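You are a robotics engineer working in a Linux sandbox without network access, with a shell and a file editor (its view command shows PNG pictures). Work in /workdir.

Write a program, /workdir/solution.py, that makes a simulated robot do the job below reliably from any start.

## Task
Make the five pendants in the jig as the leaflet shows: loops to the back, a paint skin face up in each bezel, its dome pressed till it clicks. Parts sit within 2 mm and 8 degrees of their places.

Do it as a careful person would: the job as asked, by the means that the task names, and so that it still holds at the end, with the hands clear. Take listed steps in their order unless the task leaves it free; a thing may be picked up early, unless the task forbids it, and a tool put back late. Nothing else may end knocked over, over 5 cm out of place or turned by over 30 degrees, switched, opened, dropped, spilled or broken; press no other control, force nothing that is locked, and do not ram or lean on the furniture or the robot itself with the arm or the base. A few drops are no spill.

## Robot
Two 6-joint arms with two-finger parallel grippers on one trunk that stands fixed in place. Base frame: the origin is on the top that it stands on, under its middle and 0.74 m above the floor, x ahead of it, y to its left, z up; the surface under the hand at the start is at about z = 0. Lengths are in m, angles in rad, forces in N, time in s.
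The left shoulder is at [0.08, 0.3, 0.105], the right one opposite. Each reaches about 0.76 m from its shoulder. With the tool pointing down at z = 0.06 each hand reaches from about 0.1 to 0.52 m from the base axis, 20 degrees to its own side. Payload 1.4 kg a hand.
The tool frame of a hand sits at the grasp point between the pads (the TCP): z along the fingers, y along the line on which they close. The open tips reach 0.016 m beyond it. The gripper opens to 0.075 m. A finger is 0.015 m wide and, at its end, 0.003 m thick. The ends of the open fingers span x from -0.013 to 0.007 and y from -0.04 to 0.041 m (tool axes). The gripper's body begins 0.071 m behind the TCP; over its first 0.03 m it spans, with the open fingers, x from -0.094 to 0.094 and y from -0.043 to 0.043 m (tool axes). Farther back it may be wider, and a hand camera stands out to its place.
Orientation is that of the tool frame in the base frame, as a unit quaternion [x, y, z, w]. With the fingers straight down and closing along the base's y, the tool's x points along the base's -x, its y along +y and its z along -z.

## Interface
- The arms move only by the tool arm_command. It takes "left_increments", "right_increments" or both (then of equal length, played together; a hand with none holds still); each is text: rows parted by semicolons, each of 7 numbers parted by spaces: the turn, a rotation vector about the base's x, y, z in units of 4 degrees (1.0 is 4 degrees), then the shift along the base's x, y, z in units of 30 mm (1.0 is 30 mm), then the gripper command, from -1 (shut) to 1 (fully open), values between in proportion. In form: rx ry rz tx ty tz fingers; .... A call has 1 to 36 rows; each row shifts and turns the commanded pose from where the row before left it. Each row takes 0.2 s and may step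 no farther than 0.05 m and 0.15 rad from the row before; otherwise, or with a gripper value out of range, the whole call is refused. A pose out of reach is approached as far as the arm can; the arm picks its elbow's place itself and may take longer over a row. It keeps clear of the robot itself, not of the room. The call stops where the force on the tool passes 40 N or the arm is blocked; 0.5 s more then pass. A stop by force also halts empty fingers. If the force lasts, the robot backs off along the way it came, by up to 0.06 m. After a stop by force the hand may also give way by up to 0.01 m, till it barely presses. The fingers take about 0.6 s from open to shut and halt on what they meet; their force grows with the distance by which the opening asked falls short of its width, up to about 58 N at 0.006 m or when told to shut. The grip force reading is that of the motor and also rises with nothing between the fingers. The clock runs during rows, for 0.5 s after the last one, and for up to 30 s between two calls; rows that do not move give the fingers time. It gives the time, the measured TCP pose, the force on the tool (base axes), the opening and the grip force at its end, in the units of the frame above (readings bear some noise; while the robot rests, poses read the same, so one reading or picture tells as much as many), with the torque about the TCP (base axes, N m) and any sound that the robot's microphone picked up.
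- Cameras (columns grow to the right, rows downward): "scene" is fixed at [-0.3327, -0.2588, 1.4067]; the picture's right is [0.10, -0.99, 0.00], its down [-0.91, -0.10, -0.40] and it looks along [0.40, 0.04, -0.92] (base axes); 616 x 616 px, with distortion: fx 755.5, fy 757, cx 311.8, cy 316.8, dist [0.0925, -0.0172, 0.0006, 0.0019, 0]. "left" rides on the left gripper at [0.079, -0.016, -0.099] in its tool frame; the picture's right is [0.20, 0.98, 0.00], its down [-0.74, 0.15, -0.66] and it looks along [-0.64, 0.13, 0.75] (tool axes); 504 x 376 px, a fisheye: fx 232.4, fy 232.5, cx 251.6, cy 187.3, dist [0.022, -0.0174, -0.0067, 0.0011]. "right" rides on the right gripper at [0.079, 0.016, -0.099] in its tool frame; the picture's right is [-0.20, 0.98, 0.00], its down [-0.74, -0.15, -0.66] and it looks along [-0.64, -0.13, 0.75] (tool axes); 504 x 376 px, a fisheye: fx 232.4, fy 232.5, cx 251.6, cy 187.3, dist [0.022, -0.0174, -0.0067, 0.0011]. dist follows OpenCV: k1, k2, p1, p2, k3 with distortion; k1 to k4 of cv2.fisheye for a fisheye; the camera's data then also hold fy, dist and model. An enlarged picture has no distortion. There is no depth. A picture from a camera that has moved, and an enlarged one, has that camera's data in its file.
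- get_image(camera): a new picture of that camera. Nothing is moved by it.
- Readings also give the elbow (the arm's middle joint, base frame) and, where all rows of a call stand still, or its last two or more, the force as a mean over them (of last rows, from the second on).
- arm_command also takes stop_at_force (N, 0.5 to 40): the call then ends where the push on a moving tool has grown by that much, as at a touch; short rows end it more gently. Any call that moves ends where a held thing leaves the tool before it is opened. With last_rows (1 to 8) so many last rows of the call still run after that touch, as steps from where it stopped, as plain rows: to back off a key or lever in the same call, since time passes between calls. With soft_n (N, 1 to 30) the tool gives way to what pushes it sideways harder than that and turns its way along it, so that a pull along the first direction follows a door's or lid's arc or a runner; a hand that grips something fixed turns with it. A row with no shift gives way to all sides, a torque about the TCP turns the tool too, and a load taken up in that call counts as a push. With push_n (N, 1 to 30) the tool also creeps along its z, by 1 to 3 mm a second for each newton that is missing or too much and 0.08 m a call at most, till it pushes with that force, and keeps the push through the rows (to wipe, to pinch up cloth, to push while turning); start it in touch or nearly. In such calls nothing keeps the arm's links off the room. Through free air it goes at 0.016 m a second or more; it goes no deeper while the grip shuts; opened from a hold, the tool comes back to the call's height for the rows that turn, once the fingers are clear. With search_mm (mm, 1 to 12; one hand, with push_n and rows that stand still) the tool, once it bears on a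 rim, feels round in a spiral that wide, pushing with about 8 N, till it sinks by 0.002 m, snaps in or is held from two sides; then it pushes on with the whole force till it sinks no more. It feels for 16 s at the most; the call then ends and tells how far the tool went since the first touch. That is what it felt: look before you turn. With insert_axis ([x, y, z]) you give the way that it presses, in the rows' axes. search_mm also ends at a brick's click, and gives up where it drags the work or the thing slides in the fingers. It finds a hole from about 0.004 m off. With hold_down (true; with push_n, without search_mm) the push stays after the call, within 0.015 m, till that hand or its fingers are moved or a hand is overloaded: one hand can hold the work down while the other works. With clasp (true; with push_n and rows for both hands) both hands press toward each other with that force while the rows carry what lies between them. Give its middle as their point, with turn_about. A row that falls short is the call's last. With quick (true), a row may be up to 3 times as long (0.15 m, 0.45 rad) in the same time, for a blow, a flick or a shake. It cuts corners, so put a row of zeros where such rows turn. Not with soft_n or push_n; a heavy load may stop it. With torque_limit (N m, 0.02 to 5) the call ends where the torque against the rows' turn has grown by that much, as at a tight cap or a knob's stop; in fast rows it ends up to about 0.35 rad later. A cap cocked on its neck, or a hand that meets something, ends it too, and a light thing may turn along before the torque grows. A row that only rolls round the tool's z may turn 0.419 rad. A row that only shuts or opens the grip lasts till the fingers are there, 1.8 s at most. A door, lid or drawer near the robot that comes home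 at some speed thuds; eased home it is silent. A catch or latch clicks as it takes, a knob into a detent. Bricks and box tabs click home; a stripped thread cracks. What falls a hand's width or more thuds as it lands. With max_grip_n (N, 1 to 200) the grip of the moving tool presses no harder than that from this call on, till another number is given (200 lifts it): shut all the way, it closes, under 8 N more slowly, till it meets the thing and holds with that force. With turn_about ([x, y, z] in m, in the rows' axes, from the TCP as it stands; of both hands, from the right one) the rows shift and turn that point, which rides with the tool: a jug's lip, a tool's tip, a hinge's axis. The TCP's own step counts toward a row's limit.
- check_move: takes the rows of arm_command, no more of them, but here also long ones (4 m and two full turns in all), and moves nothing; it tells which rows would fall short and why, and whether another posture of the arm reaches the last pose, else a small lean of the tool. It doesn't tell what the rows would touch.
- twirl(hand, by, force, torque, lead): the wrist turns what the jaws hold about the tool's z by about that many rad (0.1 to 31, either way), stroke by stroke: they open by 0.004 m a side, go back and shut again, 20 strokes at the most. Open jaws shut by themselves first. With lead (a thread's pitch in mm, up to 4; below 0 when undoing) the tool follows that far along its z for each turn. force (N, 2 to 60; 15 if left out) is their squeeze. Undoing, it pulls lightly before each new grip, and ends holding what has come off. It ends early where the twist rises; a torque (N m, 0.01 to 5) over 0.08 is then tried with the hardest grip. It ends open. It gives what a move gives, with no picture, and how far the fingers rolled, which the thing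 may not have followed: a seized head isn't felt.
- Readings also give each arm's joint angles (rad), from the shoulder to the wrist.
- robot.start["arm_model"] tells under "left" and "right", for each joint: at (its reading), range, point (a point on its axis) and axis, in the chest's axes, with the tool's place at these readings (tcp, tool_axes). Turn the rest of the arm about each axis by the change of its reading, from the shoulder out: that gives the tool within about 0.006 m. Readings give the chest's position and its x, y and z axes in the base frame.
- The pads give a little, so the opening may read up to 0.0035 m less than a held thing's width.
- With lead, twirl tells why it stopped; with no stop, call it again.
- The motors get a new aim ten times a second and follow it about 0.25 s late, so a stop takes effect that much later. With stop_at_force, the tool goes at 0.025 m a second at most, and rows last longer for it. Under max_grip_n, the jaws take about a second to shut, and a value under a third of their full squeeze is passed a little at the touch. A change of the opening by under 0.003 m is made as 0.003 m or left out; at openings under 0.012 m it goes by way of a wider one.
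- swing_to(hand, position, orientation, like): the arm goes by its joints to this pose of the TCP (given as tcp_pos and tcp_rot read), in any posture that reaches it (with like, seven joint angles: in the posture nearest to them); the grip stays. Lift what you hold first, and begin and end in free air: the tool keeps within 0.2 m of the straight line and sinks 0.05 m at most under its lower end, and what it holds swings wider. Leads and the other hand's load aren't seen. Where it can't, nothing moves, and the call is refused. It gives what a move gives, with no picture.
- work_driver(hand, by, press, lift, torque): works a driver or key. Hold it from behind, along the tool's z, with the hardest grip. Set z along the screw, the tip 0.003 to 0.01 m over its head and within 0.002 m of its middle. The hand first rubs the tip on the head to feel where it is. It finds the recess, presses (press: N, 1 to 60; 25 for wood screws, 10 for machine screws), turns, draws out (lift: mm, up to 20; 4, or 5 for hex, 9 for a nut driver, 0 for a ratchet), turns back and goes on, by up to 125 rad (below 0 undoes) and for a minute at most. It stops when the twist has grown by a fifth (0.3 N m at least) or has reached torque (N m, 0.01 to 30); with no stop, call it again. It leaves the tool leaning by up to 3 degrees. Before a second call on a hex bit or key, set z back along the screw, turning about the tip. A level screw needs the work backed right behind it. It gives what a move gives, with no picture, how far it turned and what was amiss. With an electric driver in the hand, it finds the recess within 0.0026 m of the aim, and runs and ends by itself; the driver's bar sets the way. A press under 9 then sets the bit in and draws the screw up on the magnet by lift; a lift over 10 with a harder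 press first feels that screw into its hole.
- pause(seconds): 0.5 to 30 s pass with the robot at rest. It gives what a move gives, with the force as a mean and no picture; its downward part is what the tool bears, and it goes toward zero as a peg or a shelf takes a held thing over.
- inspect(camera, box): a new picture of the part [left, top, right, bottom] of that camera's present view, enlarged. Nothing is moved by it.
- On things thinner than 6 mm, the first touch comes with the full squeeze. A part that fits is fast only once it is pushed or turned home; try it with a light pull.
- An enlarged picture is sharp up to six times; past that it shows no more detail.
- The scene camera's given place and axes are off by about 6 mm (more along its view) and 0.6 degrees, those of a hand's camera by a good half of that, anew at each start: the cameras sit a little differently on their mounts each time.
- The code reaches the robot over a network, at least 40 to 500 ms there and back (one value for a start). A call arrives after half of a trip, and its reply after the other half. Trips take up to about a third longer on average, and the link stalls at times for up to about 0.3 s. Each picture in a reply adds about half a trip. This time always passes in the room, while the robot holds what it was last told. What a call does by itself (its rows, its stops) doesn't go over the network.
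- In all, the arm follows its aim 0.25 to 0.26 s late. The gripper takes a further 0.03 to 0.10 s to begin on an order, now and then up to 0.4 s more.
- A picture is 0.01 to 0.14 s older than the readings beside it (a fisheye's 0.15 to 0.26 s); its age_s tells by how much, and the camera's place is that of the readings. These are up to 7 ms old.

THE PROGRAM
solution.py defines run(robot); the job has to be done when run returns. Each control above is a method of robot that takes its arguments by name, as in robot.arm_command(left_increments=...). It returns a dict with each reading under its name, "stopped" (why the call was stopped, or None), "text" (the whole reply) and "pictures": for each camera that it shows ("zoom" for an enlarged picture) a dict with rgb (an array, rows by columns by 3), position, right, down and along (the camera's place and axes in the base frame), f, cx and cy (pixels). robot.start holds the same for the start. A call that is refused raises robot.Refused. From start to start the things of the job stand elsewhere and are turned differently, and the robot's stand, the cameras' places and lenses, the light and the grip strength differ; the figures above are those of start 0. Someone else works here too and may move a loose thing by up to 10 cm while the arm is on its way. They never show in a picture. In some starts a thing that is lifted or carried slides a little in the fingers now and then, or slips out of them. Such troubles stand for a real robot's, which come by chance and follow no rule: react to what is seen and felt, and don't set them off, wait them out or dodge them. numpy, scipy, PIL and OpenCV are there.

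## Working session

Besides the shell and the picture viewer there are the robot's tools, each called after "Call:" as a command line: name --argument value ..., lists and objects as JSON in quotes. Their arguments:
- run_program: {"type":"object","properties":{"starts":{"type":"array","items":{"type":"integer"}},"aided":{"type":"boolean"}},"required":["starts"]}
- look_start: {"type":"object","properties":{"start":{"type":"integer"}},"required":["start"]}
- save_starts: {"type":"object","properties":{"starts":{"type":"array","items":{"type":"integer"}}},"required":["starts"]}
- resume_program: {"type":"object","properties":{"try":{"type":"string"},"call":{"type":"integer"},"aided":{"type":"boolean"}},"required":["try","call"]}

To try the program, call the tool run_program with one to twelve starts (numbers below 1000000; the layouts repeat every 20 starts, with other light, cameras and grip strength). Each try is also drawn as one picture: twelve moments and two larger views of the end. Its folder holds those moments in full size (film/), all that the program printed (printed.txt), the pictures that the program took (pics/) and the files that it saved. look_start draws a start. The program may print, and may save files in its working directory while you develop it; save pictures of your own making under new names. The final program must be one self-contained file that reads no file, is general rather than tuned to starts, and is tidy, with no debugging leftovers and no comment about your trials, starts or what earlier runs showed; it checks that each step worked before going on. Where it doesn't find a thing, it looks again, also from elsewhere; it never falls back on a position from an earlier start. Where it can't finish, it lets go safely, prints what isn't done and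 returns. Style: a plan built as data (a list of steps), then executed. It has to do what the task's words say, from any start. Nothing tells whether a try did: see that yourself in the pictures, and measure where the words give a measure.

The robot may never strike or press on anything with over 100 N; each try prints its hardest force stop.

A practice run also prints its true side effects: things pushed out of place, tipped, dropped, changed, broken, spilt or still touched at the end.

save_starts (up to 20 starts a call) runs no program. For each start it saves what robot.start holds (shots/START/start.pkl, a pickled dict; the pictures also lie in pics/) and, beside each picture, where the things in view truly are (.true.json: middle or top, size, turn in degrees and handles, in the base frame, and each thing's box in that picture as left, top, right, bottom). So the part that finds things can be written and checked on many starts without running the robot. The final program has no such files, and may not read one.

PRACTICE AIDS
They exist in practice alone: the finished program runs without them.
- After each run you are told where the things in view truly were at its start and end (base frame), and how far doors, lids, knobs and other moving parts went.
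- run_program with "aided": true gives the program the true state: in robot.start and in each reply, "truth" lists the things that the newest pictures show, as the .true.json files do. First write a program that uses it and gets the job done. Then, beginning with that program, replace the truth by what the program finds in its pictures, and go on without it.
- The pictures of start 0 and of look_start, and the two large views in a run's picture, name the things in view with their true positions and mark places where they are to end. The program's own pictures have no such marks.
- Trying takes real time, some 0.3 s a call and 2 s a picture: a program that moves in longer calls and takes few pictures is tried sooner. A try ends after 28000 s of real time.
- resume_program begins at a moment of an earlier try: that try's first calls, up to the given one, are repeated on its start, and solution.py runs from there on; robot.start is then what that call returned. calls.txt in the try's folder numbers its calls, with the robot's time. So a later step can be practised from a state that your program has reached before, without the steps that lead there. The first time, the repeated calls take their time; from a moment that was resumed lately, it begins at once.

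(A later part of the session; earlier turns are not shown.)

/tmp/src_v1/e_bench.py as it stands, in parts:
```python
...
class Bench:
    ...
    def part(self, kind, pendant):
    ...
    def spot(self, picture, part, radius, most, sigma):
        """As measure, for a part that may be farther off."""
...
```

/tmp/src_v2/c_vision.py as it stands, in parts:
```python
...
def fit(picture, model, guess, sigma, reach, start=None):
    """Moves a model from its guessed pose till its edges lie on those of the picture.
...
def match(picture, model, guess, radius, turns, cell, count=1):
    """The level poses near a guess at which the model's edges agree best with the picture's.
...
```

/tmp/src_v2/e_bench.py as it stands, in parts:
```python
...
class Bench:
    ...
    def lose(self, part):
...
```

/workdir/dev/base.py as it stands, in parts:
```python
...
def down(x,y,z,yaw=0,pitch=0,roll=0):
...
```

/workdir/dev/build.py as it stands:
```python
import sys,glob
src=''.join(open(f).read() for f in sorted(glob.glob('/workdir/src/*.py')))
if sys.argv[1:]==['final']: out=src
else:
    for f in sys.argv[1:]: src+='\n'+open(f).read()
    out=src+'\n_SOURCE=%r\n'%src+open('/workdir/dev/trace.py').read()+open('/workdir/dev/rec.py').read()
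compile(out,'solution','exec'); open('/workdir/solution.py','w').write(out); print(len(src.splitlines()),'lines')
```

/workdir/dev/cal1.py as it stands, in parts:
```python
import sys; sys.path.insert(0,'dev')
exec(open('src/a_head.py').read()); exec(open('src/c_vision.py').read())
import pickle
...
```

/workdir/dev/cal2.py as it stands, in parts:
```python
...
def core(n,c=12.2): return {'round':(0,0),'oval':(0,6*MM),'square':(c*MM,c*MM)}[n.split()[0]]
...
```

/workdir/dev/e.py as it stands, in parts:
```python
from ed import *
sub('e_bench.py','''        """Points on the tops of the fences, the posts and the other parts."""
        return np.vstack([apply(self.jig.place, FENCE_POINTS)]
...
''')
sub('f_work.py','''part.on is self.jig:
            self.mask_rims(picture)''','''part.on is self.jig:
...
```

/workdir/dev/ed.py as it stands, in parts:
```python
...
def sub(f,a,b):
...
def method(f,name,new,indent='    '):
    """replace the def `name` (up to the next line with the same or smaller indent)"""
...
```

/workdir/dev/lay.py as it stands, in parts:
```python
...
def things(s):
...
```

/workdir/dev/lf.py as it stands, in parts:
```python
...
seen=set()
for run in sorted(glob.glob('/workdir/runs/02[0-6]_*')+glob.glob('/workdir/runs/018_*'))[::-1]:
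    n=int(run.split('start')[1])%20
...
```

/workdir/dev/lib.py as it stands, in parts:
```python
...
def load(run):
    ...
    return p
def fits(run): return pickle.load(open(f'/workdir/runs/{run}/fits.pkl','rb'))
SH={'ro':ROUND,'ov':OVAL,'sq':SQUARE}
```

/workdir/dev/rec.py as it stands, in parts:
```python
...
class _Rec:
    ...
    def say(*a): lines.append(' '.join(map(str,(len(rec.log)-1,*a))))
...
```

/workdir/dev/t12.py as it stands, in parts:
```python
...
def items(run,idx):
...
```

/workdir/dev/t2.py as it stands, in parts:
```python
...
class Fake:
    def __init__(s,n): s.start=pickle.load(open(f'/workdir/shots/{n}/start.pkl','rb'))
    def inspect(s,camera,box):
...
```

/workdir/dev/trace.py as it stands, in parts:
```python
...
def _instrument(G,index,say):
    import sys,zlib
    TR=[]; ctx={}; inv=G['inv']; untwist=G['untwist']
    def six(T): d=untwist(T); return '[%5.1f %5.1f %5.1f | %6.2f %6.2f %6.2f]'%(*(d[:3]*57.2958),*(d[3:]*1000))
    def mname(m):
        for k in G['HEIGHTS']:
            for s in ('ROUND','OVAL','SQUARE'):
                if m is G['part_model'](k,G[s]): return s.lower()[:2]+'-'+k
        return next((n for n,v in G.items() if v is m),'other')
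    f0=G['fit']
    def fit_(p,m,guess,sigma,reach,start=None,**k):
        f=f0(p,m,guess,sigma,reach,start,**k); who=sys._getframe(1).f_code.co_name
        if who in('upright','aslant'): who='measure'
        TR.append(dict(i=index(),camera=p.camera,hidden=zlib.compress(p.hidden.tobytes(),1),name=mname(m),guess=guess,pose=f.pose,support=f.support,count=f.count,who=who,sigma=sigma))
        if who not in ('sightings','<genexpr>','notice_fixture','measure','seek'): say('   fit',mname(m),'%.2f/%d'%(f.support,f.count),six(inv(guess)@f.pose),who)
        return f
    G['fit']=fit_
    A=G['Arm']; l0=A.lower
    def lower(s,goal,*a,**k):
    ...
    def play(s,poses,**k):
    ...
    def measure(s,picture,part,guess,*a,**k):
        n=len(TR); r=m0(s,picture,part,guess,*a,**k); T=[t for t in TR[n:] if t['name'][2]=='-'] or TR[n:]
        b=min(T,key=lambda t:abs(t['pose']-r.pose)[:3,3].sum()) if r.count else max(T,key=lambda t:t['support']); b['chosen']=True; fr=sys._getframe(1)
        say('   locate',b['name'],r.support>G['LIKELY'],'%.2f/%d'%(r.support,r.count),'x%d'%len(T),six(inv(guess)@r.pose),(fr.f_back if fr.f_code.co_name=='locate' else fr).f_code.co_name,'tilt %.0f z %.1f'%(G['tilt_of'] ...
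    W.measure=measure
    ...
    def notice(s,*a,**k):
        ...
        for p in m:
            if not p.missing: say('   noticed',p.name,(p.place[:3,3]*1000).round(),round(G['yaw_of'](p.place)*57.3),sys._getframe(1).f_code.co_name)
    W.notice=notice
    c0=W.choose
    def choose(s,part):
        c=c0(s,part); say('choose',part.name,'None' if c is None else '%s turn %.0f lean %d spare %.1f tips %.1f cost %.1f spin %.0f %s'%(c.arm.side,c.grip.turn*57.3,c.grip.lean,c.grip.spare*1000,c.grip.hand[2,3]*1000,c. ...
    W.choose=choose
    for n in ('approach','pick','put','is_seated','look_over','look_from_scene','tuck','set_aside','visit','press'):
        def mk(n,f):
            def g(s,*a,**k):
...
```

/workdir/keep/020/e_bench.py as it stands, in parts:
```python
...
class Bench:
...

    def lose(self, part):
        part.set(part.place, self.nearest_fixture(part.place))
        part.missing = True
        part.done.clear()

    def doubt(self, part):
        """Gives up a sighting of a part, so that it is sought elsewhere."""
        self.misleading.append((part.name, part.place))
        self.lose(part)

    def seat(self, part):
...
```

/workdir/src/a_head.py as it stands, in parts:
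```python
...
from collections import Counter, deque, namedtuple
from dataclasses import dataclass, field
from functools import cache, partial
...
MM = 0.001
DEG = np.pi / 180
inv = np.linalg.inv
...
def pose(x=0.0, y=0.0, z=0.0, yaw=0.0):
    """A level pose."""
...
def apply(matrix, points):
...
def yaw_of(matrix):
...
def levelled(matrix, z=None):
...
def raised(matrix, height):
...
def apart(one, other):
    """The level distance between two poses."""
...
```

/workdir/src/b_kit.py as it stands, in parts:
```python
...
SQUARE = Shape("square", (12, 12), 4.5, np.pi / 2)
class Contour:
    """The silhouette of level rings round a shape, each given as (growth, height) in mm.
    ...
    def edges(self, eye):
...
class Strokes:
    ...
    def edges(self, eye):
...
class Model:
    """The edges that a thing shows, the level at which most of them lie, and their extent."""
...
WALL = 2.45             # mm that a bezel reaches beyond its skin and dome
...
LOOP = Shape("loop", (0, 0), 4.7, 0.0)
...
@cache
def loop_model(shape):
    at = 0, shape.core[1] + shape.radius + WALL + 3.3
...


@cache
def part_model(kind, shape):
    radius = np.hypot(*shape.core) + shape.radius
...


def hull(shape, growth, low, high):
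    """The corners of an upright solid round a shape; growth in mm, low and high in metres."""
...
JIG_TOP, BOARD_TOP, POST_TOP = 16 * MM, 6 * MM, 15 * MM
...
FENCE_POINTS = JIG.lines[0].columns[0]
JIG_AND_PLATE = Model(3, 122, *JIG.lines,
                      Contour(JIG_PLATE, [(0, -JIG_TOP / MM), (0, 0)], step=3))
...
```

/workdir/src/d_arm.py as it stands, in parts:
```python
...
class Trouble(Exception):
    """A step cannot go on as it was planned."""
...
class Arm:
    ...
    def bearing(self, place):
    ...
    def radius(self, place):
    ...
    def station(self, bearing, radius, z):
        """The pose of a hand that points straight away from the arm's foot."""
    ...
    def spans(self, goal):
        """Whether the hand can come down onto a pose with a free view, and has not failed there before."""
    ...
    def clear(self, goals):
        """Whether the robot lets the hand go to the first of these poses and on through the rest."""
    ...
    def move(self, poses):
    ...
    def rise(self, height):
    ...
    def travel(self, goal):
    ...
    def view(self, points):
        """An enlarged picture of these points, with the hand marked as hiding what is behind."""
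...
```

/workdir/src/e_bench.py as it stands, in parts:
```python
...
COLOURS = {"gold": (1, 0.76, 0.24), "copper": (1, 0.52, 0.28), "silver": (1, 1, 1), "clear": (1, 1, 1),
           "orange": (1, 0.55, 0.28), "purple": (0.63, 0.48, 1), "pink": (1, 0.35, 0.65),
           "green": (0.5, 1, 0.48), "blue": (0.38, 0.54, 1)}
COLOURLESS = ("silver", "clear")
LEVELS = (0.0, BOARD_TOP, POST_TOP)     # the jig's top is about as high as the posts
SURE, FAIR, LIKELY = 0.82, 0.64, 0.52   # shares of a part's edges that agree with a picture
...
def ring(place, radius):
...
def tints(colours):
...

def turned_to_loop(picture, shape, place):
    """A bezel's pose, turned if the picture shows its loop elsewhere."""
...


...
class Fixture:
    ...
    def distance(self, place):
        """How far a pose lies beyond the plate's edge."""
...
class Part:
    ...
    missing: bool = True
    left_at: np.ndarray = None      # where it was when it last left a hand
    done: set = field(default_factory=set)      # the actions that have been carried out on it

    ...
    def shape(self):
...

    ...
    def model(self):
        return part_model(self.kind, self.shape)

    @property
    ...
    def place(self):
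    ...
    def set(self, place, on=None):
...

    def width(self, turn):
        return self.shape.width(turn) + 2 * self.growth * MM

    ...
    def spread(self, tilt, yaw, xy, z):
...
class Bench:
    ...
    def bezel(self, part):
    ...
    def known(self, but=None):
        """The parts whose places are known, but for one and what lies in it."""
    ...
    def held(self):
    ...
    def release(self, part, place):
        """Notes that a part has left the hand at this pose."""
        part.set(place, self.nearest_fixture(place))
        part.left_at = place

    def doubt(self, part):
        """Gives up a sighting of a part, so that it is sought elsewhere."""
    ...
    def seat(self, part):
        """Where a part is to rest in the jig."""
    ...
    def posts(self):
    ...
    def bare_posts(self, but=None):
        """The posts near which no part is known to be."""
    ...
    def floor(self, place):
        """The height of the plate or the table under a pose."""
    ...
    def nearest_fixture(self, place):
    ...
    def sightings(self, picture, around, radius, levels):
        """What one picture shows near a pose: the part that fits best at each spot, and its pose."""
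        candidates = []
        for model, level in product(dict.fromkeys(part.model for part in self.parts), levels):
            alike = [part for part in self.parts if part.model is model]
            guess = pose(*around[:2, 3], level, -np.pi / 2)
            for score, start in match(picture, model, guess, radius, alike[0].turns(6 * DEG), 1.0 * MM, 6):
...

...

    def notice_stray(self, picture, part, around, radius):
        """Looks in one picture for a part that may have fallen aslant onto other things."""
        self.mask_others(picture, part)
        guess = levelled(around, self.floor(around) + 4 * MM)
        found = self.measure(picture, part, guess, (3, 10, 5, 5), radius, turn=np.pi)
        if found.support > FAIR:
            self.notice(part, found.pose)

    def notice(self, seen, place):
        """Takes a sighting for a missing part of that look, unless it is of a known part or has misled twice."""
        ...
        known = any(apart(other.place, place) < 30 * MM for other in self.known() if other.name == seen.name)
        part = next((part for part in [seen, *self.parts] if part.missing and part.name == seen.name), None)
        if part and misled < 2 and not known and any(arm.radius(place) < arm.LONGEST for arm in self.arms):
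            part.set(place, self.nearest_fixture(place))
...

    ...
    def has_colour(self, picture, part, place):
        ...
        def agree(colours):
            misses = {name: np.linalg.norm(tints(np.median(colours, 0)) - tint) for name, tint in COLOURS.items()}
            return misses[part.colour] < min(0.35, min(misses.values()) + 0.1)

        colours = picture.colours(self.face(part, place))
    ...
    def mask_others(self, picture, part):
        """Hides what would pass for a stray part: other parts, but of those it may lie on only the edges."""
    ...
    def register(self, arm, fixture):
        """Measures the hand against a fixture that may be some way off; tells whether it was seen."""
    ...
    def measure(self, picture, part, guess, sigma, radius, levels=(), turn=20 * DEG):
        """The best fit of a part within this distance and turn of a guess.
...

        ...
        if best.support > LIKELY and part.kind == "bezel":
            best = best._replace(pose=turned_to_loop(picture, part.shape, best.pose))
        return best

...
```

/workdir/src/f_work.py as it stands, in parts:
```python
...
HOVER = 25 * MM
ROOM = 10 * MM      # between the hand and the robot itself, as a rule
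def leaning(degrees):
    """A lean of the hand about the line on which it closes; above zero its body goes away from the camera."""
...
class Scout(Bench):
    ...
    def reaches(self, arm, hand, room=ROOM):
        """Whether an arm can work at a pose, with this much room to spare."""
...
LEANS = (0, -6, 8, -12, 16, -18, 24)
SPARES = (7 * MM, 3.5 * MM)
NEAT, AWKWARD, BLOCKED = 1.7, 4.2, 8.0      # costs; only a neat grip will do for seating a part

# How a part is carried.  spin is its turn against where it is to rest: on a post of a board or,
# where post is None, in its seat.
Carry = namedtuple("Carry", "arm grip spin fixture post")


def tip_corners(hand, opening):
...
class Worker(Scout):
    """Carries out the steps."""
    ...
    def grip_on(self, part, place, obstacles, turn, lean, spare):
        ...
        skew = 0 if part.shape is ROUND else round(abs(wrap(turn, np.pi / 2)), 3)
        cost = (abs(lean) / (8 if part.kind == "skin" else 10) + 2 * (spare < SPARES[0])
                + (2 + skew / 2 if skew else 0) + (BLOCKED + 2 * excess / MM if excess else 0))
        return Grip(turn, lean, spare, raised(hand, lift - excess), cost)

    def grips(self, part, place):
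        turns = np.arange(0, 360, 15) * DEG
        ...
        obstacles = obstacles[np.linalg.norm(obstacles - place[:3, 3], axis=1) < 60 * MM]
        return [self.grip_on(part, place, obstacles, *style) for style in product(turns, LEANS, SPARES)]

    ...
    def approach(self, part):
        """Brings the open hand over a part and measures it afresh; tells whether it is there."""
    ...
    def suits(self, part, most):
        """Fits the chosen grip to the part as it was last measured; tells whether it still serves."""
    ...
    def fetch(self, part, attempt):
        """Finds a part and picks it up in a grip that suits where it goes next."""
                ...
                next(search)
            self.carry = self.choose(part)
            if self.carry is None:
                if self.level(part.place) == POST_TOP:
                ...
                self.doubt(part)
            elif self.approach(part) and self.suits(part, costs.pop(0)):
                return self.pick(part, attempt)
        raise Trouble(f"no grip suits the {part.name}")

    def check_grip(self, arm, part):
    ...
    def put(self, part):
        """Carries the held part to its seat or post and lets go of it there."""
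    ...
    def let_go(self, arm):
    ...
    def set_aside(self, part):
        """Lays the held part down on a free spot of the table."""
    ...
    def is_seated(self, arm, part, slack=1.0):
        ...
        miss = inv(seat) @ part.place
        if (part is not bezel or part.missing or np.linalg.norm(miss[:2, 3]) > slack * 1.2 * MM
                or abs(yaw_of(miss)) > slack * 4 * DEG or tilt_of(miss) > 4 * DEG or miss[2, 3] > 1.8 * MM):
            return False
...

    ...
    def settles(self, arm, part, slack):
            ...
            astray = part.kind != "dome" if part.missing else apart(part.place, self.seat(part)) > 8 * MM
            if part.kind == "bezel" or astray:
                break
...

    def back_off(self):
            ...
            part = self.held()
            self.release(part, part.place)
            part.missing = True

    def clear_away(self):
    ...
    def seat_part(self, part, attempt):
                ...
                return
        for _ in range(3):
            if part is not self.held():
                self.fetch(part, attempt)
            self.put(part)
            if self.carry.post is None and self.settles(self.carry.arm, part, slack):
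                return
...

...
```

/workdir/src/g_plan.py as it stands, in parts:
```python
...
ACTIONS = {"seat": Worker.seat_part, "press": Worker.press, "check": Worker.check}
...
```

```bash
cd /workdir/dev; cat > fs.py <<'E'
from lib import *
class R: pass
seen=set(); LAY={}
for run in sorted(glob.glob('/workdir/runs/02[0-6]_*')+glob.glob('/workdir/runs/01[5-8]_*'))[::-1]:
    n=int(run.split('start')[1])%20
    if n in seen or not os.path.exists(run+'/fits.pkl'): continue
    T=pickle.load(open(run+'/fits.pkl','rb'))
    j=[t for t in T if t['name'] in('JIG','JIG_AND_PLATE') and t['support']>.8]
    b=[t for t in T if t['name']=='BOARD' and t['support']>.9]
    if not j: continue
    B=[]
    for t in b:
        if all(apart(t['pose'],o)>.1 for o in B): B.append(levelled(t['pose'],0))
    if len(B)<2: continue
    seen.add(n); LAY[n]=(levelled(j[len(j)//2]['pose'],JIG_TOP),B[:2])
pickle.dump(LAY,open('layouts.pkl','wb'))
for n in sorted(LAY):
    r=R(); r.start=pickle.load(open(f'/workdir/shots/{n}/start.pkl','rb')); w=Worker(r)
    w.jig.place=LAY[n][0]
    for b,p in zip(w.boards,LAY[n][1]): b.place=p
    out=[]
    for arm in w.arms:
        walls=[s for s in (-1,1) if arm.spans(w.jig.place@pose(s*.082,.067,.011)@leaning(-30))]
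        if not walls: continue
        spots=[arm.station(b*DEG,rad,0) for b in range(-85,86,5) for rad in (.2,.23,.26,.29,.32,.35,.38)]
        free=[s for s in spots if s[0,3]<w.jig.place[0,3]+.03 and np.linalg.norm(s[:2,3])>.2]
        free.sort(key=lambda s:-(min(w.nearest_fixture(s).distance(s),.045)-.01*apart(s,w.jig.place)))
        s=next(s for s in free if arm.spans(raised(s,.018)@leaning(-30)))
        out.append('%s %s (%d,%d) b%d r%d clear %d'%(arm.side,walls,*(s[:2,3]*1000),arm.bearing(s)/DEG,arm.radius(s)*1000,w.nearest_fixture(s).distance(s)*1000))
    print(n,(w.jig.place[:2,3]*1000).round(),' | '.join(out))
E
OMP_NUM_THREADS=1 python3 fs.py
```

```text
1 [ 263. -286.] right [-1, 1] (284,-568) b-50 r350 clear 53
2 [264. 222.] left [-1, 1] (286,526) b44 r319 clear 54 | right [1] (286,-73) b44 r320 clear 45
3 [262. -35.] left [-1, 1] (236,448) b40 r230 clear 51 | right [-1, 1] (209,-512) b-54 r260 clear 49
4 [ 263. -287.] right [-1, 1] (100,-526) b-80 r229 clear 46
5 [ 264. -183.] left [-1] (282,240) b-14 r230 clear 45 | right [-1, 1] (99,-526) b-80 r229 clear 51
7 [ 260. -279.] right [-1, 1] (80,-529) b-85 r230 clear 60
9 [ 261. -281.] right [-1, 1] (284,-568) b-50 r350 clear 40
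10 [ 265. -181.] left [-1] (286,260) b-10 r229 clear 46 | right [-1, 1] (138,-516) b-70 r230 clear 54
11 [ 267. -285.] right [-1, 1] (277,-611) b-55 r380 clear 51
12 [ 262. -277.] right [-1, 1] (80,-528) b-85 r230 clear 59
13 [ 263. -281.] right [-1, 1] (99,-526) b-80 r229 clear 45
14 [ 259. -273.] right [-1, 1] (157,-508) b-65 r230 clear 50
15 [281. -75.] left [-1] (285,430) b29 r260 clear 59 | right [-1, 1] (305,-505) b-39 r319 clear 46
16 [ 265. -284.] right [-1, 1] (99,-526) b-80 r229 clear 49
17 [272. -70.] left [-1] (175,100) b-59 r230 clear 52 | right [-1, 1] (295,-409) b-25 r260 clear 51
19 [ 262. -278.] right [-1, 1] (282,-113) b40 r289 clear 49
```

```bash
cd /workdir
mkdir -p keep/pre_flip; cp src/*.py keep/pre_flip/; cd dev; cat ed.py; cat > e1.py <<'E'
from ed import *
sub('a_head','from dataclasses import dataclass, field','from dataclasses import dataclass, field, replace')
method('b_kit','loop_model','''def loop_model(shape, flipped):
    at, z = (0, shape.core[1] + shape.radius + WALL + 3.3), 1.3 if flipped else 7.8
    return Model(z, at[1] + LOOP.radius, Contour(LOOP, [(0.1, z)], at=at, step=0.6, toward=(0, 1)),
                 Contour(LOOP, [(-2.47, z - 0.1)], at=at, step=0.9))
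''',indent='')
E
grep -n "def sub" -A12 ed.py | head -5
```

```text
import re
def sub(f,a,b):
    f='/workdir/src/'+f; s=open(f).read(); assert s.count(a)==1,(f,s.count(a),a); open(f,'w').write(s.replace(a,b))
def method(f,name,new,indent='    '):
    """replace the def `name` (up to the next line with the same or smaller indent)"""
    f='/workdir/src/'+f; s=open(f).read()
    m=re.findall(r'^%sdef %s\(.*?(?=^\n*(?:%s\S|\S)|\Z)'%(indent,name,indent),s,re.S|re.M) if False else None
    L=s.split('\n'); at=[i for i,l in enumerate(L) if l.startswith(f'{indent}def {name}(')]; assert len(at)==1,(name,at)
    i=at[0]; j=i+1
    while j<len(L) and (not L[j].strip() or L[j].startswith(indent+' ')): j+=1
    while not L[j-1].strip(): j-=1
    new=new.strip('\n').split('\n') if new.strip() else []
    if not new: j+=1
    open(f,'w').write('\n'.join(L[:i]+new+L[j:]))
2:def sub(f,a,b):
3-    f='/workdir/src/'+f; s=open(f).read(); assert s.count(a)==1,(f,s.count(a),a); open(f,'w').write(s.replace(a,b))
4-def method(f,name,new,indent='    '):
5-    """replace the def `name` (up to the next line with the same or smaller indent)"""
6-    f='/workdir/src/'+f; s=open(f).read()
```

```bash
cd /workdir/dev; cat > e1.py <<'E'
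from ed import *
sub('a_head.py','from dataclasses import dataclass, field','from dataclasses import dataclass, field, replace')
method('b_kit.py','loop_model','''def loop_model(shape, flipped):
    at, z = (0, shape.core[1] + shape.radius + WALL + 3.3), 1.3 if flipped else 7.8
    return Model(z, at[1] + LOOP.radius, Contour(LOOP, [(0.1, z)], at=at, step=0.6, toward=(0, 1)),
                 Contour(LOOP, [(-2.47, z - 0.1)], at=at, step=0.9))
''',indent='')
method('b_kit.py','part_model','''def part_model(kind, shape, flipped):
    """The edges of a part that lies right side up or upside down; either way its origin is at the bottom."""
    radius = np.hypot(*shape.core) + shape.radius
    if kind == "bezel":
        hollow = [] if flipped else [Contour(shape, [(0.6, 8.1)], step=2.4)]
        return Model(8, radius + 11, Contour(shape, [(WALL, 9)]), Contour(shape, [(WALL, 0.7)], facing=1),
                     *hollow, *loop_model(shape, flipped).lines)
    if kind == "skin":
        return Model(3, radius, Contour(shape, [(0, 3)]), Contour(shape, [(0, 0.4)], facing=1, step=2.4))
    cap = [(shape.radius * (np.cos(angle) - 1), 7.2 + 4.8 * np.sin(angle)) for angle in np.linspace(0.1, 1.0, 10)]
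    rings = [(0, 0), (0, 7.2)] + ([(-3.5, 12)] if shape is SQUARE else cap)
    if flipped:
        return Model(8, radius, Contour(shape, [(growth, 12 - height) for growth, height in rings]))
    return Model(4, radius, Contour(shape, rings))
''',indent='')
E='e_bench.py'
sub(E,'COLOURLESS = ','BACKING = (1, 0.82, 0.58)       # the colour of a skin\'s back\nCOLOURLESS = ')
method(E,'turned_to_loop','''def turned_to_loop(picture, bezel, place):
    """A bezel's pose, turned if the picture shows its loop elsewhere."""
    model, sigma = loop_model(bezel.shape, bezel.flipped), spread(0.1, 2, 0.2, 0.1)
    (_, start), = match(picture, model, place, 0, np.arange(0, 2 * np.pi, bezel.shape.period or 3 * DEG), 0.5 * MM)
    here, there = (fit(picture, model, guess, sigma, 1 * MM) for guess in (place, start))
    if there.count > 15 and there.support > max(0.6, here.support + 0.2):
        return place @ pose(yaw=yaw_of(inv(place) @ there.pose))
    return place
''',indent='')
sub(E,'turned_to_loop(picture, part.shape, best.pose)','turned_to_loop(picture, part, best.pose)')
sub(E,'''    left_at: np.ndarray''','''    flipped: bool = False           # whether it lies upside down
    fell: bool = False              # whether it may have turned over since it was last in a hand
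    left_at: np.ndarray''')
sub(E,'''        return part_model(self.kind, self.shape)
''','''        return part_model(self.kind, self.shape, self.flipped)

    @property
    def tint(self):
        return BACKING if self.flipped and self.kind == "skin" else COLOURS[self.colour]
''')
sub(E,'''    def width(self, turn):
        return self.shape''','''    def sides(self):
        """The ways up that it may lie."""
        return [replace(self, flipped=flipped) for flipped in (False, True)] if self.fell else [self]

    def width(self, turn):
        return self.shape''')
method(E,'doubt','''    def lose(self, part):
        """Notes that a part is not where it was, so that it is sought again."""
        part.missing, part.fell = True, part.left_at is not None
        part.done.clear()

    def doubt(self, part):
        """Gives up a sighting of a part, so that it is sought elsewhere."""
        self.misleading.append((part.name, part.place))
        self.lose(part)
''')
sub(E,'''        candidates = []
        for model, level in product(dict.fromkeys(part.model for part in self.parts), levels):
            alike = [part for part in self.parts if part.model is model]
''','''        candidates, sought = [], [side for part in self.parts for side in part.sides()]
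        for model, level in product(dict.fromkeys(part.model for part in sought), levels):
            alike = [part for part in sought if part.model is model]
''')
method(E,'notice_stray','''    def notice_stray(self, picture, part, around, radius):
        """Looks in one picture for a part that may have fallen aslant onto other things."""
        self.mask_others(picture, part)
        guess = levelled(around, self.floor(around) + 4 * MM)
        side, found = self.measure_sides(picture, part, guess, (3, 10, 5, 5), radius, turn=np.pi)
        if found.support > FAIR:
            self.notice(side, found.pose)
''')
sub(E,'''        part = next((part for part in [seen, *self.parts] if part.missing and part.name == seen.name), None)
''','''        part = min((part for part in self.parts if part.missing and part.name == seen.name),
                   key=lambda part: part.pendant is not seen.pendant, default=None)
''')
sub(E,'''            part.set(place, self.nearest_fixture(place))
            part.missing = False

    def face''','''            part.set(place, self.nearest_fixture(place))
            part.missing, part.flipped = False, seen.flipped

    def face''')
sub(E,'''            misses = {name: np.linalg.norm(tints(np.median(colours, 0)) - tint) for name, tint in COLOURS.items()}
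            return misses[part.colour] < min(0.35, min(misses.values()) + 0.1)
''','''            own, *others = np.linalg.norm(tints(np.median(colours, 0)) - [part.tint, *COLOURS.values()], axis=1)
            return own < min(0.35, min(others) + 0.1)
''')
method(E,'locate','''    def measure_sides(self, picture, part, *bounds, **options):
        """Measures a part each way up that it may lie; gives the way that fits best, and that fit."""
        fits = [(side, self.measure(picture, side, *bounds, **options)) for side in part.sides()]
        return max(fits, key=lambda tried: tried[1].support)

    def locate(self, picture, part, *bounds, **options):
        """Measures a part near its last pose; tells whether it is there."""
        side, found = self.measure_sides(picture, part, part.place, *bounds, **options)
        if found.support > LIKELY:
            part.set(found.pose)
            part.flipped = side.flipped
        return found.support > LIKELY
''')
F='f_work.py'
sub(F,'SPARES = (7','STEEP = 30      # the lean at which a part is taken to be turned over\nSPARES = (7')
sub(F,'''# How a part is carried.  spin is its turn against where it is to rest: on a post of a board or,
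# where post is None, in its seat.
Carry = namedtuple("Carry", "arm grip spin fixture post")
''','''# How a part is carried.  spin is its turn against where it is to rest: on a post of a board or,
# where post is None, in its seat.  A part that is upside down goes to one of the jig's LEDGES instead.
Carry = namedtuple("Carry", "arm grip spin fixture post")
LEDGES = [pose(x * MM, 67 * MM, 11 * MM) for x in (-82, 82)]       # just above its back edge, beside the nests
''')
sub(F,'''        cost = (abs(lean) / (8 if part.kind == "skin" else 10) + 2 * (spare < SPARES[0])
''','''        cost = (abs(lean) * (lean != STEEP) / (8 if part.kind == "skin" else 10) + 2 * (spare < SPARES[0])
''')
sub(F,'def grips(self, part, place):','def grips(self, part, place, leans=LEANS):')
sub(F,'product(turns, LEANS, SPARES)','product(turns, leans, SPARES)')
method(F,'choose','''    def onward(self, part, start):
        """How to carry a part from a pose to its seat or, if it is upside down, to a ledge; or None."""
        if not part.flipped:
            way = self.way(part, start, self.seat(part), self.grips(part, start))
            return way and Carry(*way, self.jig, None)
        # The gripper's body hangs low on the side that it leans to; it has to miss the parts and the leaflet.
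        grips = [grip for grip in self.grips(part, start, [STEEP]) if grip.cost <= NEAT
                 and self.level(start) == POST_TOP
                 and apply(inv(self.jig.place) @ start @ grip.hand, [0, 0.094, 0.1])[1] < 0.1]
        options = [(arm, grip, ledge, [start @ grip.hand, self.jig.place @ ledge @ leaning(-STEEP)])
                   for arm, grip, ledge in product(self.arms, grips, LEDGES)]
        for arm, grip, ledge, hands in sorted(options, key=lambda option: sum(map(option[0].strain, option[3]))):
            if all(self.reaches(arm, hand) for hand in hands):
                return Carry(arm, grip, 0.0, self.jig, ledge)
        return None

    def choose(self, part):
        """How to carry a part: straight onward if that can be done, else to an empty post, or None."""
        self.reach.clear()
        if carry := self.onward(part, part.place):
            return carry
        grips = self.grips(part, part.place)
        empty = sorted(self.bare_posts(), key=lambda spot: apart(spot[0].place @ spot[1], self.seat(part)))
        demands = ((0, ROOM), (NEAT, ROOM), (AWKWARD, ROOM), (BLOCKED, ROOM / 3), (np.inf, ROOM / 3))
        for demand, turn, (board, post) in product(demands, (0, 75, -75) if part.period else (0,), empty):
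            post = post @ pose(yaw=turn * DEG - np.pi / 2 - yaw_of(board.place))
            way = self.way(part, part.place, board.place @ post, grips, *demand)
            if way and self.onward(part, board.place @ post):
                return Carry(*way, board, post)
        return None
''')
sub(F,'''            self.carry = self.choose(part)
            if self.carry is None:''','''            self.carry, flipped = self.choose(part), part.flipped
            if self.carry is None:''')
sub(F,'''            elif self.approach(part) and self.suits(part, costs.pop(0)):
                return''','''            elif self.approach(part) and self.suits(part, costs.pop(0)) and part.flipped == flipped:
                part.fell = False
                return''')
method(F,'set_aside','''    def set_aside(self, part, lean=0, height=None):
        """Lays the held part down on a free spot of the table, or lets go of it at this height over one."""
        arm = part.on
        spots = [arm.station(bearing * DEG, radius, 0) for bearing in range(-85, 86, 5)
                 for radius in (0.2, 0.23, 0.26, 0.29, 0.32, 0.35)]
        free = [spot for spot in spots
                if spot[0, 3] < self.jig.place[0, 3] + 0.03 and np.linalg.norm(spot[:2, 3]) > 0.2
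                and all(apart(other.place, spot) > 70 * MM for other in self.known(part))]
        free.sort(key=lambda spot: 0.01 * apart(spot, self.jig.place)
                  - min(self.nearest_fixture(spot).distance(spot), 45 * MM))
        height = height or 1 * MM - min(apply(part.local, hull(part.shape, part.growth, 0, 0))[:, 2].min(), 0)
        goals = (raised(spot, height) @ leaning(lean) for spot in free)
        goal = next((goal for goal in goals if self.reaches(arm, goal)), None)
        if goal is None:
            raise Trouble(f"there is no room to lay down the {part.name}")
        arm.travel(raised(goal, arm.CARRY_HEIGHT))
        arm.lower(raised(goal, 9 * MM))
        arm.lower(goal)
        self.release(part, levelled(part.place, 0))
        self.let_go(arm)

    def turn_over(self, part):
        """Drags the lightly held part over the jig's back edge, where it pivots in the fingers, and lays it down."""
        arm, ledge = self.carry.arm, self.carry.post
        outline = apply(part.local, part.model.edges(np.array([0, 0, 1.0]))[0])
        swing = np.linalg.norm(outline[outline[:, 1] < 0, 1:], axis=1).max()

        def behind(distance, above=0.0, lean=-STEEP):
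            return raised(self.jig.place @ ledge, max(swing - 24 * MM, 0) + above) @ pose(y=distance) @ leaning(lean)

        arm.lower(behind(-25 * MM, HOVER, -6))
        self.check_grip(arm, part)
        if not self.register(arm, self.jig):
            raise Trouble(f"the {arm.side} hand cannot make out the jig")
        arm.travel(behind(30 * MM, 35 * MM))
        arm.lower(behind(30 * MM, 10 * MM))
        arm.lower(behind(30 * MM))
        arm.play([arm.aim] * 2, max_grip_n=4)
        for distance in (12, 2, -10, -12):
            shift = (behind(distance * MM) - arm.hand)[:3, 3]
            arm.move([pose(*shift * share) @ arm.aim for share in (0.25, 0.5, 0.75, 1, 1)])
        arm.rise(2 * HOVER)
        self.check_grip(arm, part)
        self.set_aside(part, -STEEP, swing)
        self.lose(part)
''')
sub(F,'''        if (part is not bezel or part.missing or np.linalg.norm(miss[:2, 3]) > slack * 1.2 * MM
''','''        if (part is not bezel or part.missing or part.flipped or np.linalg.norm(miss[:2, 3]) > slack * 1.2 * MM
''')
sub(F,'if part.kind == "bezel" or astray:','if part.kind == "bezel" or part.flipped or astray:')
sub(F,'''            self.release(part, part.place)
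            part.missing = True
''','''            self.release(part, part.place)
            self.lose(part)
''')
sub(F,'''        for _ in range(3):
            if part is not self.held():
                self.fetch(part, attempt)
            self.put(part)
''','''        for _ in range(5):
            if part is not self.held():
                self.fetch(part, attempt)
            if part.flipped and self.carry.fixture is self.jig:
                self.turn_over(part)
                continue
            self.put(part)
''')
E
python3 e1.py && python3 - <<'E'
import re
s=open('/workdir/dev/trace.py').read()
s=s.replace("""                if m is G['part_model'](k,G[s]): return s.lower()[:2]+'-'+k""","""                for fl in (False,True):
                    if m is G['part_model'](k,G[s],fl): return s.lower()[:2]+'-'+k+'^'*fl""")
s=s.replace("(fr.f_back if fr.f_code.co_name=='locate' else fr).f_code.co_name","caller(fr)")
s=s.replace("    f0=G['fit']","""    def caller(fr):
        while fr.f_code.co_name in ('locate','measure_sides','<listcomp>'): fr=fr.f_back
        return fr.f_code.co_name
    f0=G['fit']""")
s=s.replace("say('   noticed',p.name,","say('   noticed',p.name+'^'*p.flipped,")
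s=s.replace("say('choose',part.name,","say('choose',part.name+'^'*part.flipped,")
s=s.replace("'set_aside','visit'","'set_aside','turn_over','visit'")
open('/workdir/dev/trace.py','w').write(s)
E
grep -n "part_model\|loop_model" *.py | grep -v "^e1\|^x[0-9]" | head -20; cat rec.py
cat > x11.py <<'E'

_seat=Worker.seat_part
def _flip_first(s,part,attempt):
    s.spoilt=getattr(s,'spoilt',set())
    pick=int(abs(s.robot.start['left_tcp_pos'][0]*1e4))
    if part not in s.spoilt and not part.missing and (s.parts.index(part)+pick)%EVERY==0:
        s.spoilt.add(part); s.reach.clear()
        s.carry=s.onward(replace(part,flipped=True),part.place)
        if s.carry and s.approach(part) and s.suits(part,9):
            s.pick(part,0); s.turn_over(part); print('FLIPPED',part.name)
    _seat(s,part,attempt)
ACTIONS['seat']=_flip_first
_let=Worker.set_aside
def _snap_aside(s,part,*a):
    arm=part.on; arm.view(ring(arm.hand,45*MM)); _let(s,part,*a); arm.view(ring(raised(arm.hand,-30*MM),45*MM))
Worker.set_aside=_snap_aside
EVERY=2
E
cd ..; python3 dev/build.py dev/x11.py
```

```text
t1.py:15:    p=Picture.__new__(Picture); p.__dict__=d; n=t['name'].split(); sh={'round':ROUND,'oval':OVAL,'square':SQUARE}[n[0]]; m=part_model(n[-1],sh)
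t11.py:6:    p=Picture(d); p.hidden=h; m=part_model(name[3:],S[name[:2]])
t15.py:6:    sh=SH[name[:2]]; M=part_model('dome',sh); S=Model(4,25,M.lines[0]); acc=[]; 
t5.py:11:        m=part_model(w[-1],{'round':ROUND,'oval':OVAL,'square':SQUARE}[w[0]]); T=pose(*t['centre'][:2],.015,t['yaw']*DEG)@pose(y=-.004*(w[-1]=='bezel'))
t9.py:6:    p=Picture(d); p.hidden=h; m=part_model(name[3:],S[name[:2]])
trace.py:11:                    if m is G['part_model'](k,G[s],fl): return s.lower()[:2]+'-'+k+'^'*fl
v.py:15:          for u in seen_edges(p,part_model(t['name'][3:],S[t['name'][:2]]),t['pose'])[1]: cv2.circle(im,tuple((u+.5).astype(int).tolist()),1,[(0,255,255),(255,0,0),(0,255,0)][n%3],-1)
w.py:12:            p=picture_of(R,i,t); pts,px,n,s=seen_edges(p,part_model(t['name'][3:],SH[t['name'][:2]]),t['pose'])

# ---- dev recorder
import pickle as _pickle, traceback as _tb, builtins as _bi
class _Rec:
    def __init__(s,robot):
        s._r=robot; s.start=robot.start; s.Refused=robot.Refused; s.log=[]
    def __getattr__(s,n):
        f=getattr(s._r,n)
        def call(**k):
            try: r=f(**k)
            except Exception as e: s.log.append((n,k,e.__class__.__name__+str(e))); raise
            q=dict(r); q['pictures']={c:{a:(b if a!='rgb' else cv2.imencode('.png',np.ascontiguousarray(b),[16,1])[1]) for a,b in p.items()} for c,p in r.get('pictures',{}).items()}
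            s.log.append((n,k,q)); return r
        return call
_run=run
def run(robot):
    rec=_Rec(robot); lines=[]; shown=[]
    def say(*a): lines.append(' '.join(map(str,(len(rec.log)-1,*a))))
    def pr(*a):
        t=' '.join(map(str,a))
        say('PRINT',t)
        if len(shown)<8 or t.startswith('Not done'): shown.append(t); _bi.print(t[:100])
    globals()['print']=pr
    TR,_=_instrument(globals(),lambda:len(rec.log)-1,say)
    try: _run(rec)
    except Exception: _bi.print(_tb.format_exc()[-900:]); say('Error',_tb.format_exc())
    finally:
        _pickle.dump(dict(start=dict(robot.start),log=rec.log,source=_SOURCE),open('rec.pkl','wb'))
        open('trace.txt','w').write('\n'.join(lines)+'\n'); _pickle.dump(TR,open('fits.pkl','wb'))
1881 lines
```

```bash
cd /workdir/dev; sed -i "s/part_model(t\['name'\]\[3:\],S\[t\['name'\]\[:2\]\])/part_model(t['name'][3:].strip('^'),S[t['name'][:2]],t['name'][-1]=='^')/" v.py; sed -i "s/part_model(t\['name'\]\[3:\],SH\[t\['name'\]\[:2\]\])/part_model(t['name'][3:].strip('^'),SH[t['name'][:2]],t['name'][-1]=='^')/" w.py; cat v.py w.py digest.py t.sh
```

```text
"""v.py RUN i,j,.. [cols scale]: pictures of these calls with the best fits saved by replay.py"""
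from lib import *
run=sys.argv[1]; idx=[int(x) for x in sys.argv[2].split(',')]; cols=int(sys.argv[3]) if sys.argv[3:] else 4; scale=float(sys.argv[4]) if sys.argv[4:] else .75
R=pickle.load(open(glob.glob(f'/workdir/runs/{run}*')[0]+'/rec.pkl','rb')); TR=fits(run) if os.path.exists(f'/workdir/runs/{run}/fits.pkl') else []
S={'ro':ROUND,'ov':OVAL,'sq':SQUARE}; ims=[]
for i in idx:
    d=dict(list(R['log'][i][2]['pictures'].values())[0]); d['rgb']=cv2.imdecode(d['rgb'],1); p=Picture(d); im=d['rgb'].copy(); best={}
    for t in TR:
        if t['i']==i and t['name'][2]=='-' and t['support']>best.get(t['name'],{'support':0})['support']+.04: best[t['name']]=t
    for t in TR:
        if t['i']==i and t.get('chosen'): best[t['name']]=t
    for n,t in enumerate(best.values()):
        p.camera=t['camera']; p.hidden=np.frombuffer(zlib.decompress(t['hidden']),np.uint8).reshape(p.hidden.shape)
        if 'raw' not in sys.argv:
          for u in seen_edges(p,part_model(t['name'][3:].strip('^'),S[t['name'][:2]],t['name'][-1]=='^'),t['pose'])[1]: cv2.circle(im,tuple((u+.5).astype(int).tolist()),1,[(0,255,255),(255,0,0),(0,255,0)][n%3],-1)
    ims.append((str(i),im))
sheet(ims,'/workdir/dev/a.png',cols,scale)
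"""w.py RUN:i,j .. cols scale: chosen fits; green = agreeing points, red = not"""
from lib import *
ims=[]; args=[a for a in sys.argv[1:] if ':' in a]; rest=[a for a in sys.argv[1:] if ':' not in a]
for a in args:
    run,idx=a.split(':'); R=raw(run); TR=fits(run)
    for i in map(int,idx.split(',')):
        T=[t for t in TR if t['i']==i and t['name'][2]=='-']; p=picture_of(R,i); im=cv2.resize(p.rgb.astype(np.uint8),None,fx=2,fy=2,interpolation=cv2.INTER_CUBIC); best={}
        for t in T:
            if t['name'] not in best or t.get('chosen'): best[t['name']]=t
        allp=[]
        for t in best.values():
            p=picture_of(R,i,t); pts,px,n,s=seen_edges(p,part_model(t['name'][3:].strip('^'),SH[t['name'][:2]],t['name'][-1]=='^'),t['pose'])
            if not len(px): continue
            fin=max(.5,.08*MM/p.pixel_size(t['pose'][:3,3])); o,st=edge_steps(p,px,n,s,2.5*fin+2); ok=((abs(o)<2.5*fin)&(st>np.maximum(.4*st[:,:1],p.faint))).any(1); allp.append(px)
            for u,k in zip(px,ok): cv2.circle(im,tuple(((u+.5)*2).astype(int).tolist()),1,(0,255,0) if k else (255,0,0),-1)
        if allp:
            a=np.vstack(allp)*2; c=(a.min(0)+a.max(0))/2; h=int(np.ptp(a,axis=0).max()*.65); im=cv2.getRectSubPix(im,(2*h,2*h),tuple(c.tolist()))
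        ims.append((f'{run[-7:]} {i}',cv2.resize(im,(600,600),interpolation=cv2.INTER_AREA if im.shape[0]>600 else cv2.INTER_CUBIC)))
sheet(ims,'/workdir/dev/a.png',int(rest[0]),float(rest[1]))
"""digest.py RUN.. [-q]: the notable events of the runs' traces"""
import sys,os,re,glob
quiet='-q' in sys.argv
runs=[d for a in sys.argv[1:] if a!='-q' for d in sorted(glob.glob(f'/workdir/runs/{a}*' if '_' not in a else f'/workdir/runs/{a}'))]
for r in runs:
    L=open(r+'/trace.txt').read().split('\n'); print('#####',os.path.basename(r),'lowers',sum(' lower ' in l for l in L),'relays',sum('POST' in l for l in L)); miss=0; started=False; cur=''
    for l in L:
        note=False
        if 'choose' in l: started=True
        if ' == ' in l: cur=l.split('== ')[1].split('[')[0]
        if 'PRINT' in l or '== tuck' in l or '== set_aside' in l or '-> False' in l or 'Error' in l: note=True
        if started and ('noticed' in l or '== look' in l): note=True
        m=re.search(r'choose.*(None|cost ([\d.]+))',l)
        if m and (not m[2] or float(m[2])>1.7): note=True
        m=re.search(r'locate (\S+) (\w+) ([\d.]+)/(\d+) x(\d+) \[(.*)\] (\w+)',l)
        if m:
            v=[float(x) for x in re.findall(r'-?\d+\.\d+',m[6])]
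            if m[2]=='False' or int(m[5])>3 or float(m[3])<.66 or (not quiet and m[7] in('follow','pick') and (max(map(abs,v[3:]))>1.8 or max(map(abs,v[:3]))>4)): note=True
        m=re.search(r'fit \S+ ([\d.]+)/',l)
        if m and float(m[1])<.62 and ('view_nest' in l or 'look_at_nest' in l) and not quiet: note=True
        if 'within' in l:
            miss=miss+1 if 'False' in l else 0
            if miss==5: note=True; l+=' (5 misses) '+cur
        if 'stopped' in l and 'stop_at_force' not in l and 'held thing' not in l or 'short by' in l: note=True
        if 'stop_at_force' in l and 'heard' not in l: note=True
        if note: print('  ',re.sub(r'  +',' ',l)[:130])
#!/bin/bash
# t.sh RUN lo hi: part of a trace
awk -v a=$2 -v b=$3 '$1>=a && $1<=b' /workdir/runs/$1/trace.txt | sed 's/  */ /g' | cut -c1-${4:-150}
```

Call:
run_program --starts '[40,58]'

```text
start 40: the program ran to its end; ended at 966 s after 522 calls; force stops 0; side effects: none; picture: runs/034_start40/film.png
truly, at the start (base frame, m): round bezel middle [0.184, -0.075, 0.02], turned -101.0 degrees; round paint skin middle [0.204, -0.432, 0.016], turned -93.0 degrees; oval bezel middle [0.253, 0.122, 0.02], turned -115.0 degrees; oval paint skin middle [0.296, 0.034, 0.016], turned -114.0 degrees; round bezel middle [0.254, -0.1, 0.02], turned -105.0 degrees; round paint skin middle [0.319, 0.1, 0.016], turned -109.0 degrees; square bezel middle [0.207, -0.009, 0.02], turned -102.0 degrees; square paint skin middle [0.213, -0.501, 0.016], turned -78.0 degrees; square bezel middle [0.229, 0.056, 0.02], turned -121.0 degrees; square paint skin middle [0.273, -0.032, 0.016], turned -99.0 degrees; round glass dome middle [0.139, -0.51, 0.021], turned -91.0 degrees; oval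 glass dome middle [0.222, -0.571, 0.021], turned -87.0 degrees; round glass dome middle [0.157, -0.649, 0.021], turned -83.0 degrees; square glass dome middle [0.131, -0.441, 0.021], turned -79.0 degrees; square glass dome middle [0.148, -0.58, 0.021], turned -75.0 degrees; leaflet middle [0.506, -0.311, 0.133], turned -98.0 degrees
truly, at the end (base frame, m): round bezel middle [0.234, -0.216, 0.021], turned -90.0 degrees; round paint skin middle [0.23, -0.216, 0.019], turned -93.0 degrees; oval bezel middle [0.235, -0.28, 0.021], turned -90.0 degrees; oval paint skin middle [0.231, -0.281, 0.019], turned -90.0 degrees; round bezel middle [0.234, -0.344, 0.021], turned -90.0 degrees; round paint skin middle [0.23, -0.344, 0.019], turned -47.0 degrees; square bezel middle [0.297, -0.246, 0.021], turned -90.0 degrees; square paint skin middle [0.292, -0.247, 0.019], turned -91.0 degrees; square bezel middle [0.297, -0.314, 0.021], turned -89.0 degrees; square paint skin middle [0.292, -0.314, 0.019], turned -89.0 degrees; round glass dome middle [0.23, -0.344, 0.027], turned -91.0 degrees; oval glass dome middle [0.231, -0.28, 0.027], turned -90.0 degrees; round glass dome middle [0.23, -0.216, 0.027], turned -82.0 degrees; square glass dome middle [0.293, -0.314, 0.027], turned -90.0 degrees; square glass dome middle [0.293, -0.246, 0.027], turned -90.0 degrees; leaflet middle [0.506, -0.311, 0.133], turned -98.0 degrees

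start 58: the program ran to its end; ended at 931 s after 458 calls; force stops 0; side effects: none; picture: runs/034_start58/film.png
truly, at the start (base frame, m): round bezel middle [0.208, 0.183, 0.02], turned -99.0 degrees; round paint skin middle [0.309, -0.263, 0.016], turned -123.0 degrees; oval bezel middle [0.268, 0.383, 0.02], turned -113.0 degrees; oval paint skin middle [0.315, 0.296, 0.016], turned -112.0 degrees; round bezel middle [0.279, 0.161, 0.02], turned -103.0 degrees; round paint skin middle [0.335, 0.363, 0.016], turned -107.0 degrees; square bezel middle [0.228, 0.25, 0.02], turned -100.0 degrees; square paint skin middle [0.282, -0.328, 0.016], turned -108.0 degrees; square bezel middle [0.248, 0.315, 0.02], turned -119.0 degrees; square paint skin middle [0.295, 0.229, 0.016], turned -97.0 degrees; round glass dome middle [0.214, -0.299, 0.021], turned -121.0 degrees; oval glass dome middle [0.255, -0.392, 0.021], turned -117.0 degrees; round glass dome middle [0.16, -0.429, 0.021], turned -113.0 degrees; square glass dome middle [0.241, -0.235, 0.021], turned -109.0 degrees; square glass dome middle [0.187, -0.364, 0.021], turned -105.0 degrees; bezel board middle [0.27, 0.273, 0.008], turned -107.0 degrees
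truly, at the end (base frame, m): round bezel middle [0.234, 0.034, 0.021], turned -90.0 degrees; round paint skin middle [0.23, 0.034, 0.019], turned -123.0 degrees; oval bezel middle [0.235, -0.03, 0.021], turned -91.0 degrees; oval paint skin middle [0.23, -0.03, 0.019], turned -93.0 degrees; round bezel middle [0.235, -0.094, 0.021], turned -92.0 degrees; round paint skin middle [0.23, -0.094, 0.019], turned -167.0 degrees; square bezel middle [0.297, 0.004, 0.021], turned -90.0 degrees; square paint skin middle [0.292, 0.004, 0.019], turned -90.0 degrees; square bezel middle [0.297, -0.064, 0.021], turned -90.0 degrees; square paint skin middle [0.292, -0.064, 0.019], turned -91.0 degrees; round glass dome middle [0.23, 0.034, 0.027], turned -90.0 degrees; oval glass dome middle [0.23, -0.03, 0.027], turned -91.0 degrees; round glass dome middle [0.23, -0.094, 0.027], turned -114.0 degrees; square glass dome middle [0.292, 0.004, 0.027], turned -90.0 degrees; square glass dome middle [0.292, -0.064, 0.027], turned -180.0 degrees; bezel board middle [0.27, 0.273, 0.008], turned -107.0 degrees
```

```bash
cd /workdir; python3 dev/digest.py 034 -q | cut -c1-125 | head -90; grep -c turn_over runs/034*/trace.txt
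```

```text
##### 034_start40 lowers 148 relays 1
##### 034_start58 lowers 122 relays 0
runs/034_start40/trace.txt:0
runs/034_start58/trace.txt:0
```

```bash
cd /workdir; python3 - <<'E'
s=open('dev/x11.py').read()
s=s.replace("s.carry=s.onward(replace(part,flipped=True),part.place)","part.flipped=True; s.carry=s.onward(part,part.place); part.flipped=False; s.carry or print('no way',part.name)")
open('dev/x11.py','w').write(s)
E
cd dev; cat > fs2.py <<'E'
from lib import *
class R:
    def check_move(s,**k): return {'text':''}
LAY=pickle.load(open('layouts.pkl','rb'))
for n in sorted(LAY):
    r=R(); r.start=pickle.load(open(f'/workdir/shots/{n}/start.pkl','rb')); w=Worker(r); w.away=set()
    w.jig.place=LAY[n][0]
    for b,p in zip(w.boards,LAY[n][1]): b.place=p
    out=[]
    for part in (w.parts[0],w.parts[3],w.parts[7],w.parts[10]):
        part.flipped=True; row=''
        for board,post in w.posts():
            post=post@pose(yaw=-np.pi/2-yaw_of(board.place)); part.set(board.place@post,board); w.reach.clear()
            c=w.onward(part,part.place); row+=c.arm.side[0] if c else '.'
        out.append(row)
    print(n,*out)
E
OMP_NUM_THREADS=1 python3 fs2.py
```

```text
1 rrrrrrrrrrrrrrrr rrrrrrrrrrrrrrrr rrrrrrrrrrrrrrrr rrrrrrrrrrrrrrrr
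2 lrlrlrrrllllllll lrlrlrrrllllllll llllllllllllllll lrlrlrrrllllllll
3 l.l.l.lrr.r.r.r. l.l.l.lrr.r.r.r. llllllllrrrrrrrr llllllllrrrrrrrr
4 r.rrrrrrrrrrrrrr r.rrrrrrrrrrrrrr rrrrrrrrrrrrrrrr rrrrrrrrrrrrrrrr
5 llrrrrrr....r.rr llrrrrrr....r.rr rlrlrrrrrrrrrrrr llrlrrrrrrrrrrrr
7 rrrrrrrrr.rrrrrr rrrrrrrrr.rrrrrr rrrrrrrrrrrrrrrr rrrrrrrrrrrrrrrr
9 rrrrrrrrrrrrrrr. rrrrrrrrrrrrrrr. rrrrrrrrrrrrrrrr rrrrrrrrrrrrrrrr
10 lrlrrrrrr.r.r.r. lrlrrrrrr.r.r.r. llrrrrrrrrrrrrrr llllrrrrrrrrr.r.
11 r.rrrrrrrrrrrrrr r.rrrrrrrrrrrrrr rrrrrrrrrrrrrrrr rrrrrrrrrrrrrrrr
12 rrrrr.r.rrrrrrrr rrrrr.r.rrrrrrrr rrrrrrrrrrrrrrrr rrrrr.r.rrrrrrrr
13 rrrrrrr.r.rrrrrr rrrrrrr.r.rrrrrr rrrrrrrrrrrrrrrr rrrrrrrrrrrrrrrr
14 ..r.r.rrrrrrrrrr ..r.r.rrrrrrrrrr rrrrrrrrrrrrrrrr rrr.r.rrrrrrrrrr
15 l.l.lrlrr.r.rrrr l.l.lrlrr.r.rrrr llllllllrrrrrrrr llllllllrrrrrrrr
16 rrrrrrrrr.rrrrrr rrrrrrrrr.rrrrrr rrrrrrrrrrrrrrrr rrrrrrrrrrrrrrrr
17 ....rrr.rr.rrrrr ....rrr.rr.rrrrr llllllllrrrrrrrr llllllrlrrrrrrrr
19 r.rrrrrrrrrrrrrr r.rrrrrrrrrrrrrr rrrrrrrrrrrrrrrr rrrrrrrrrrrrrrrr
```

```bash
cd /workdir; python3 dev/build.py dev/x11.py
```

```text
1881 lines
```

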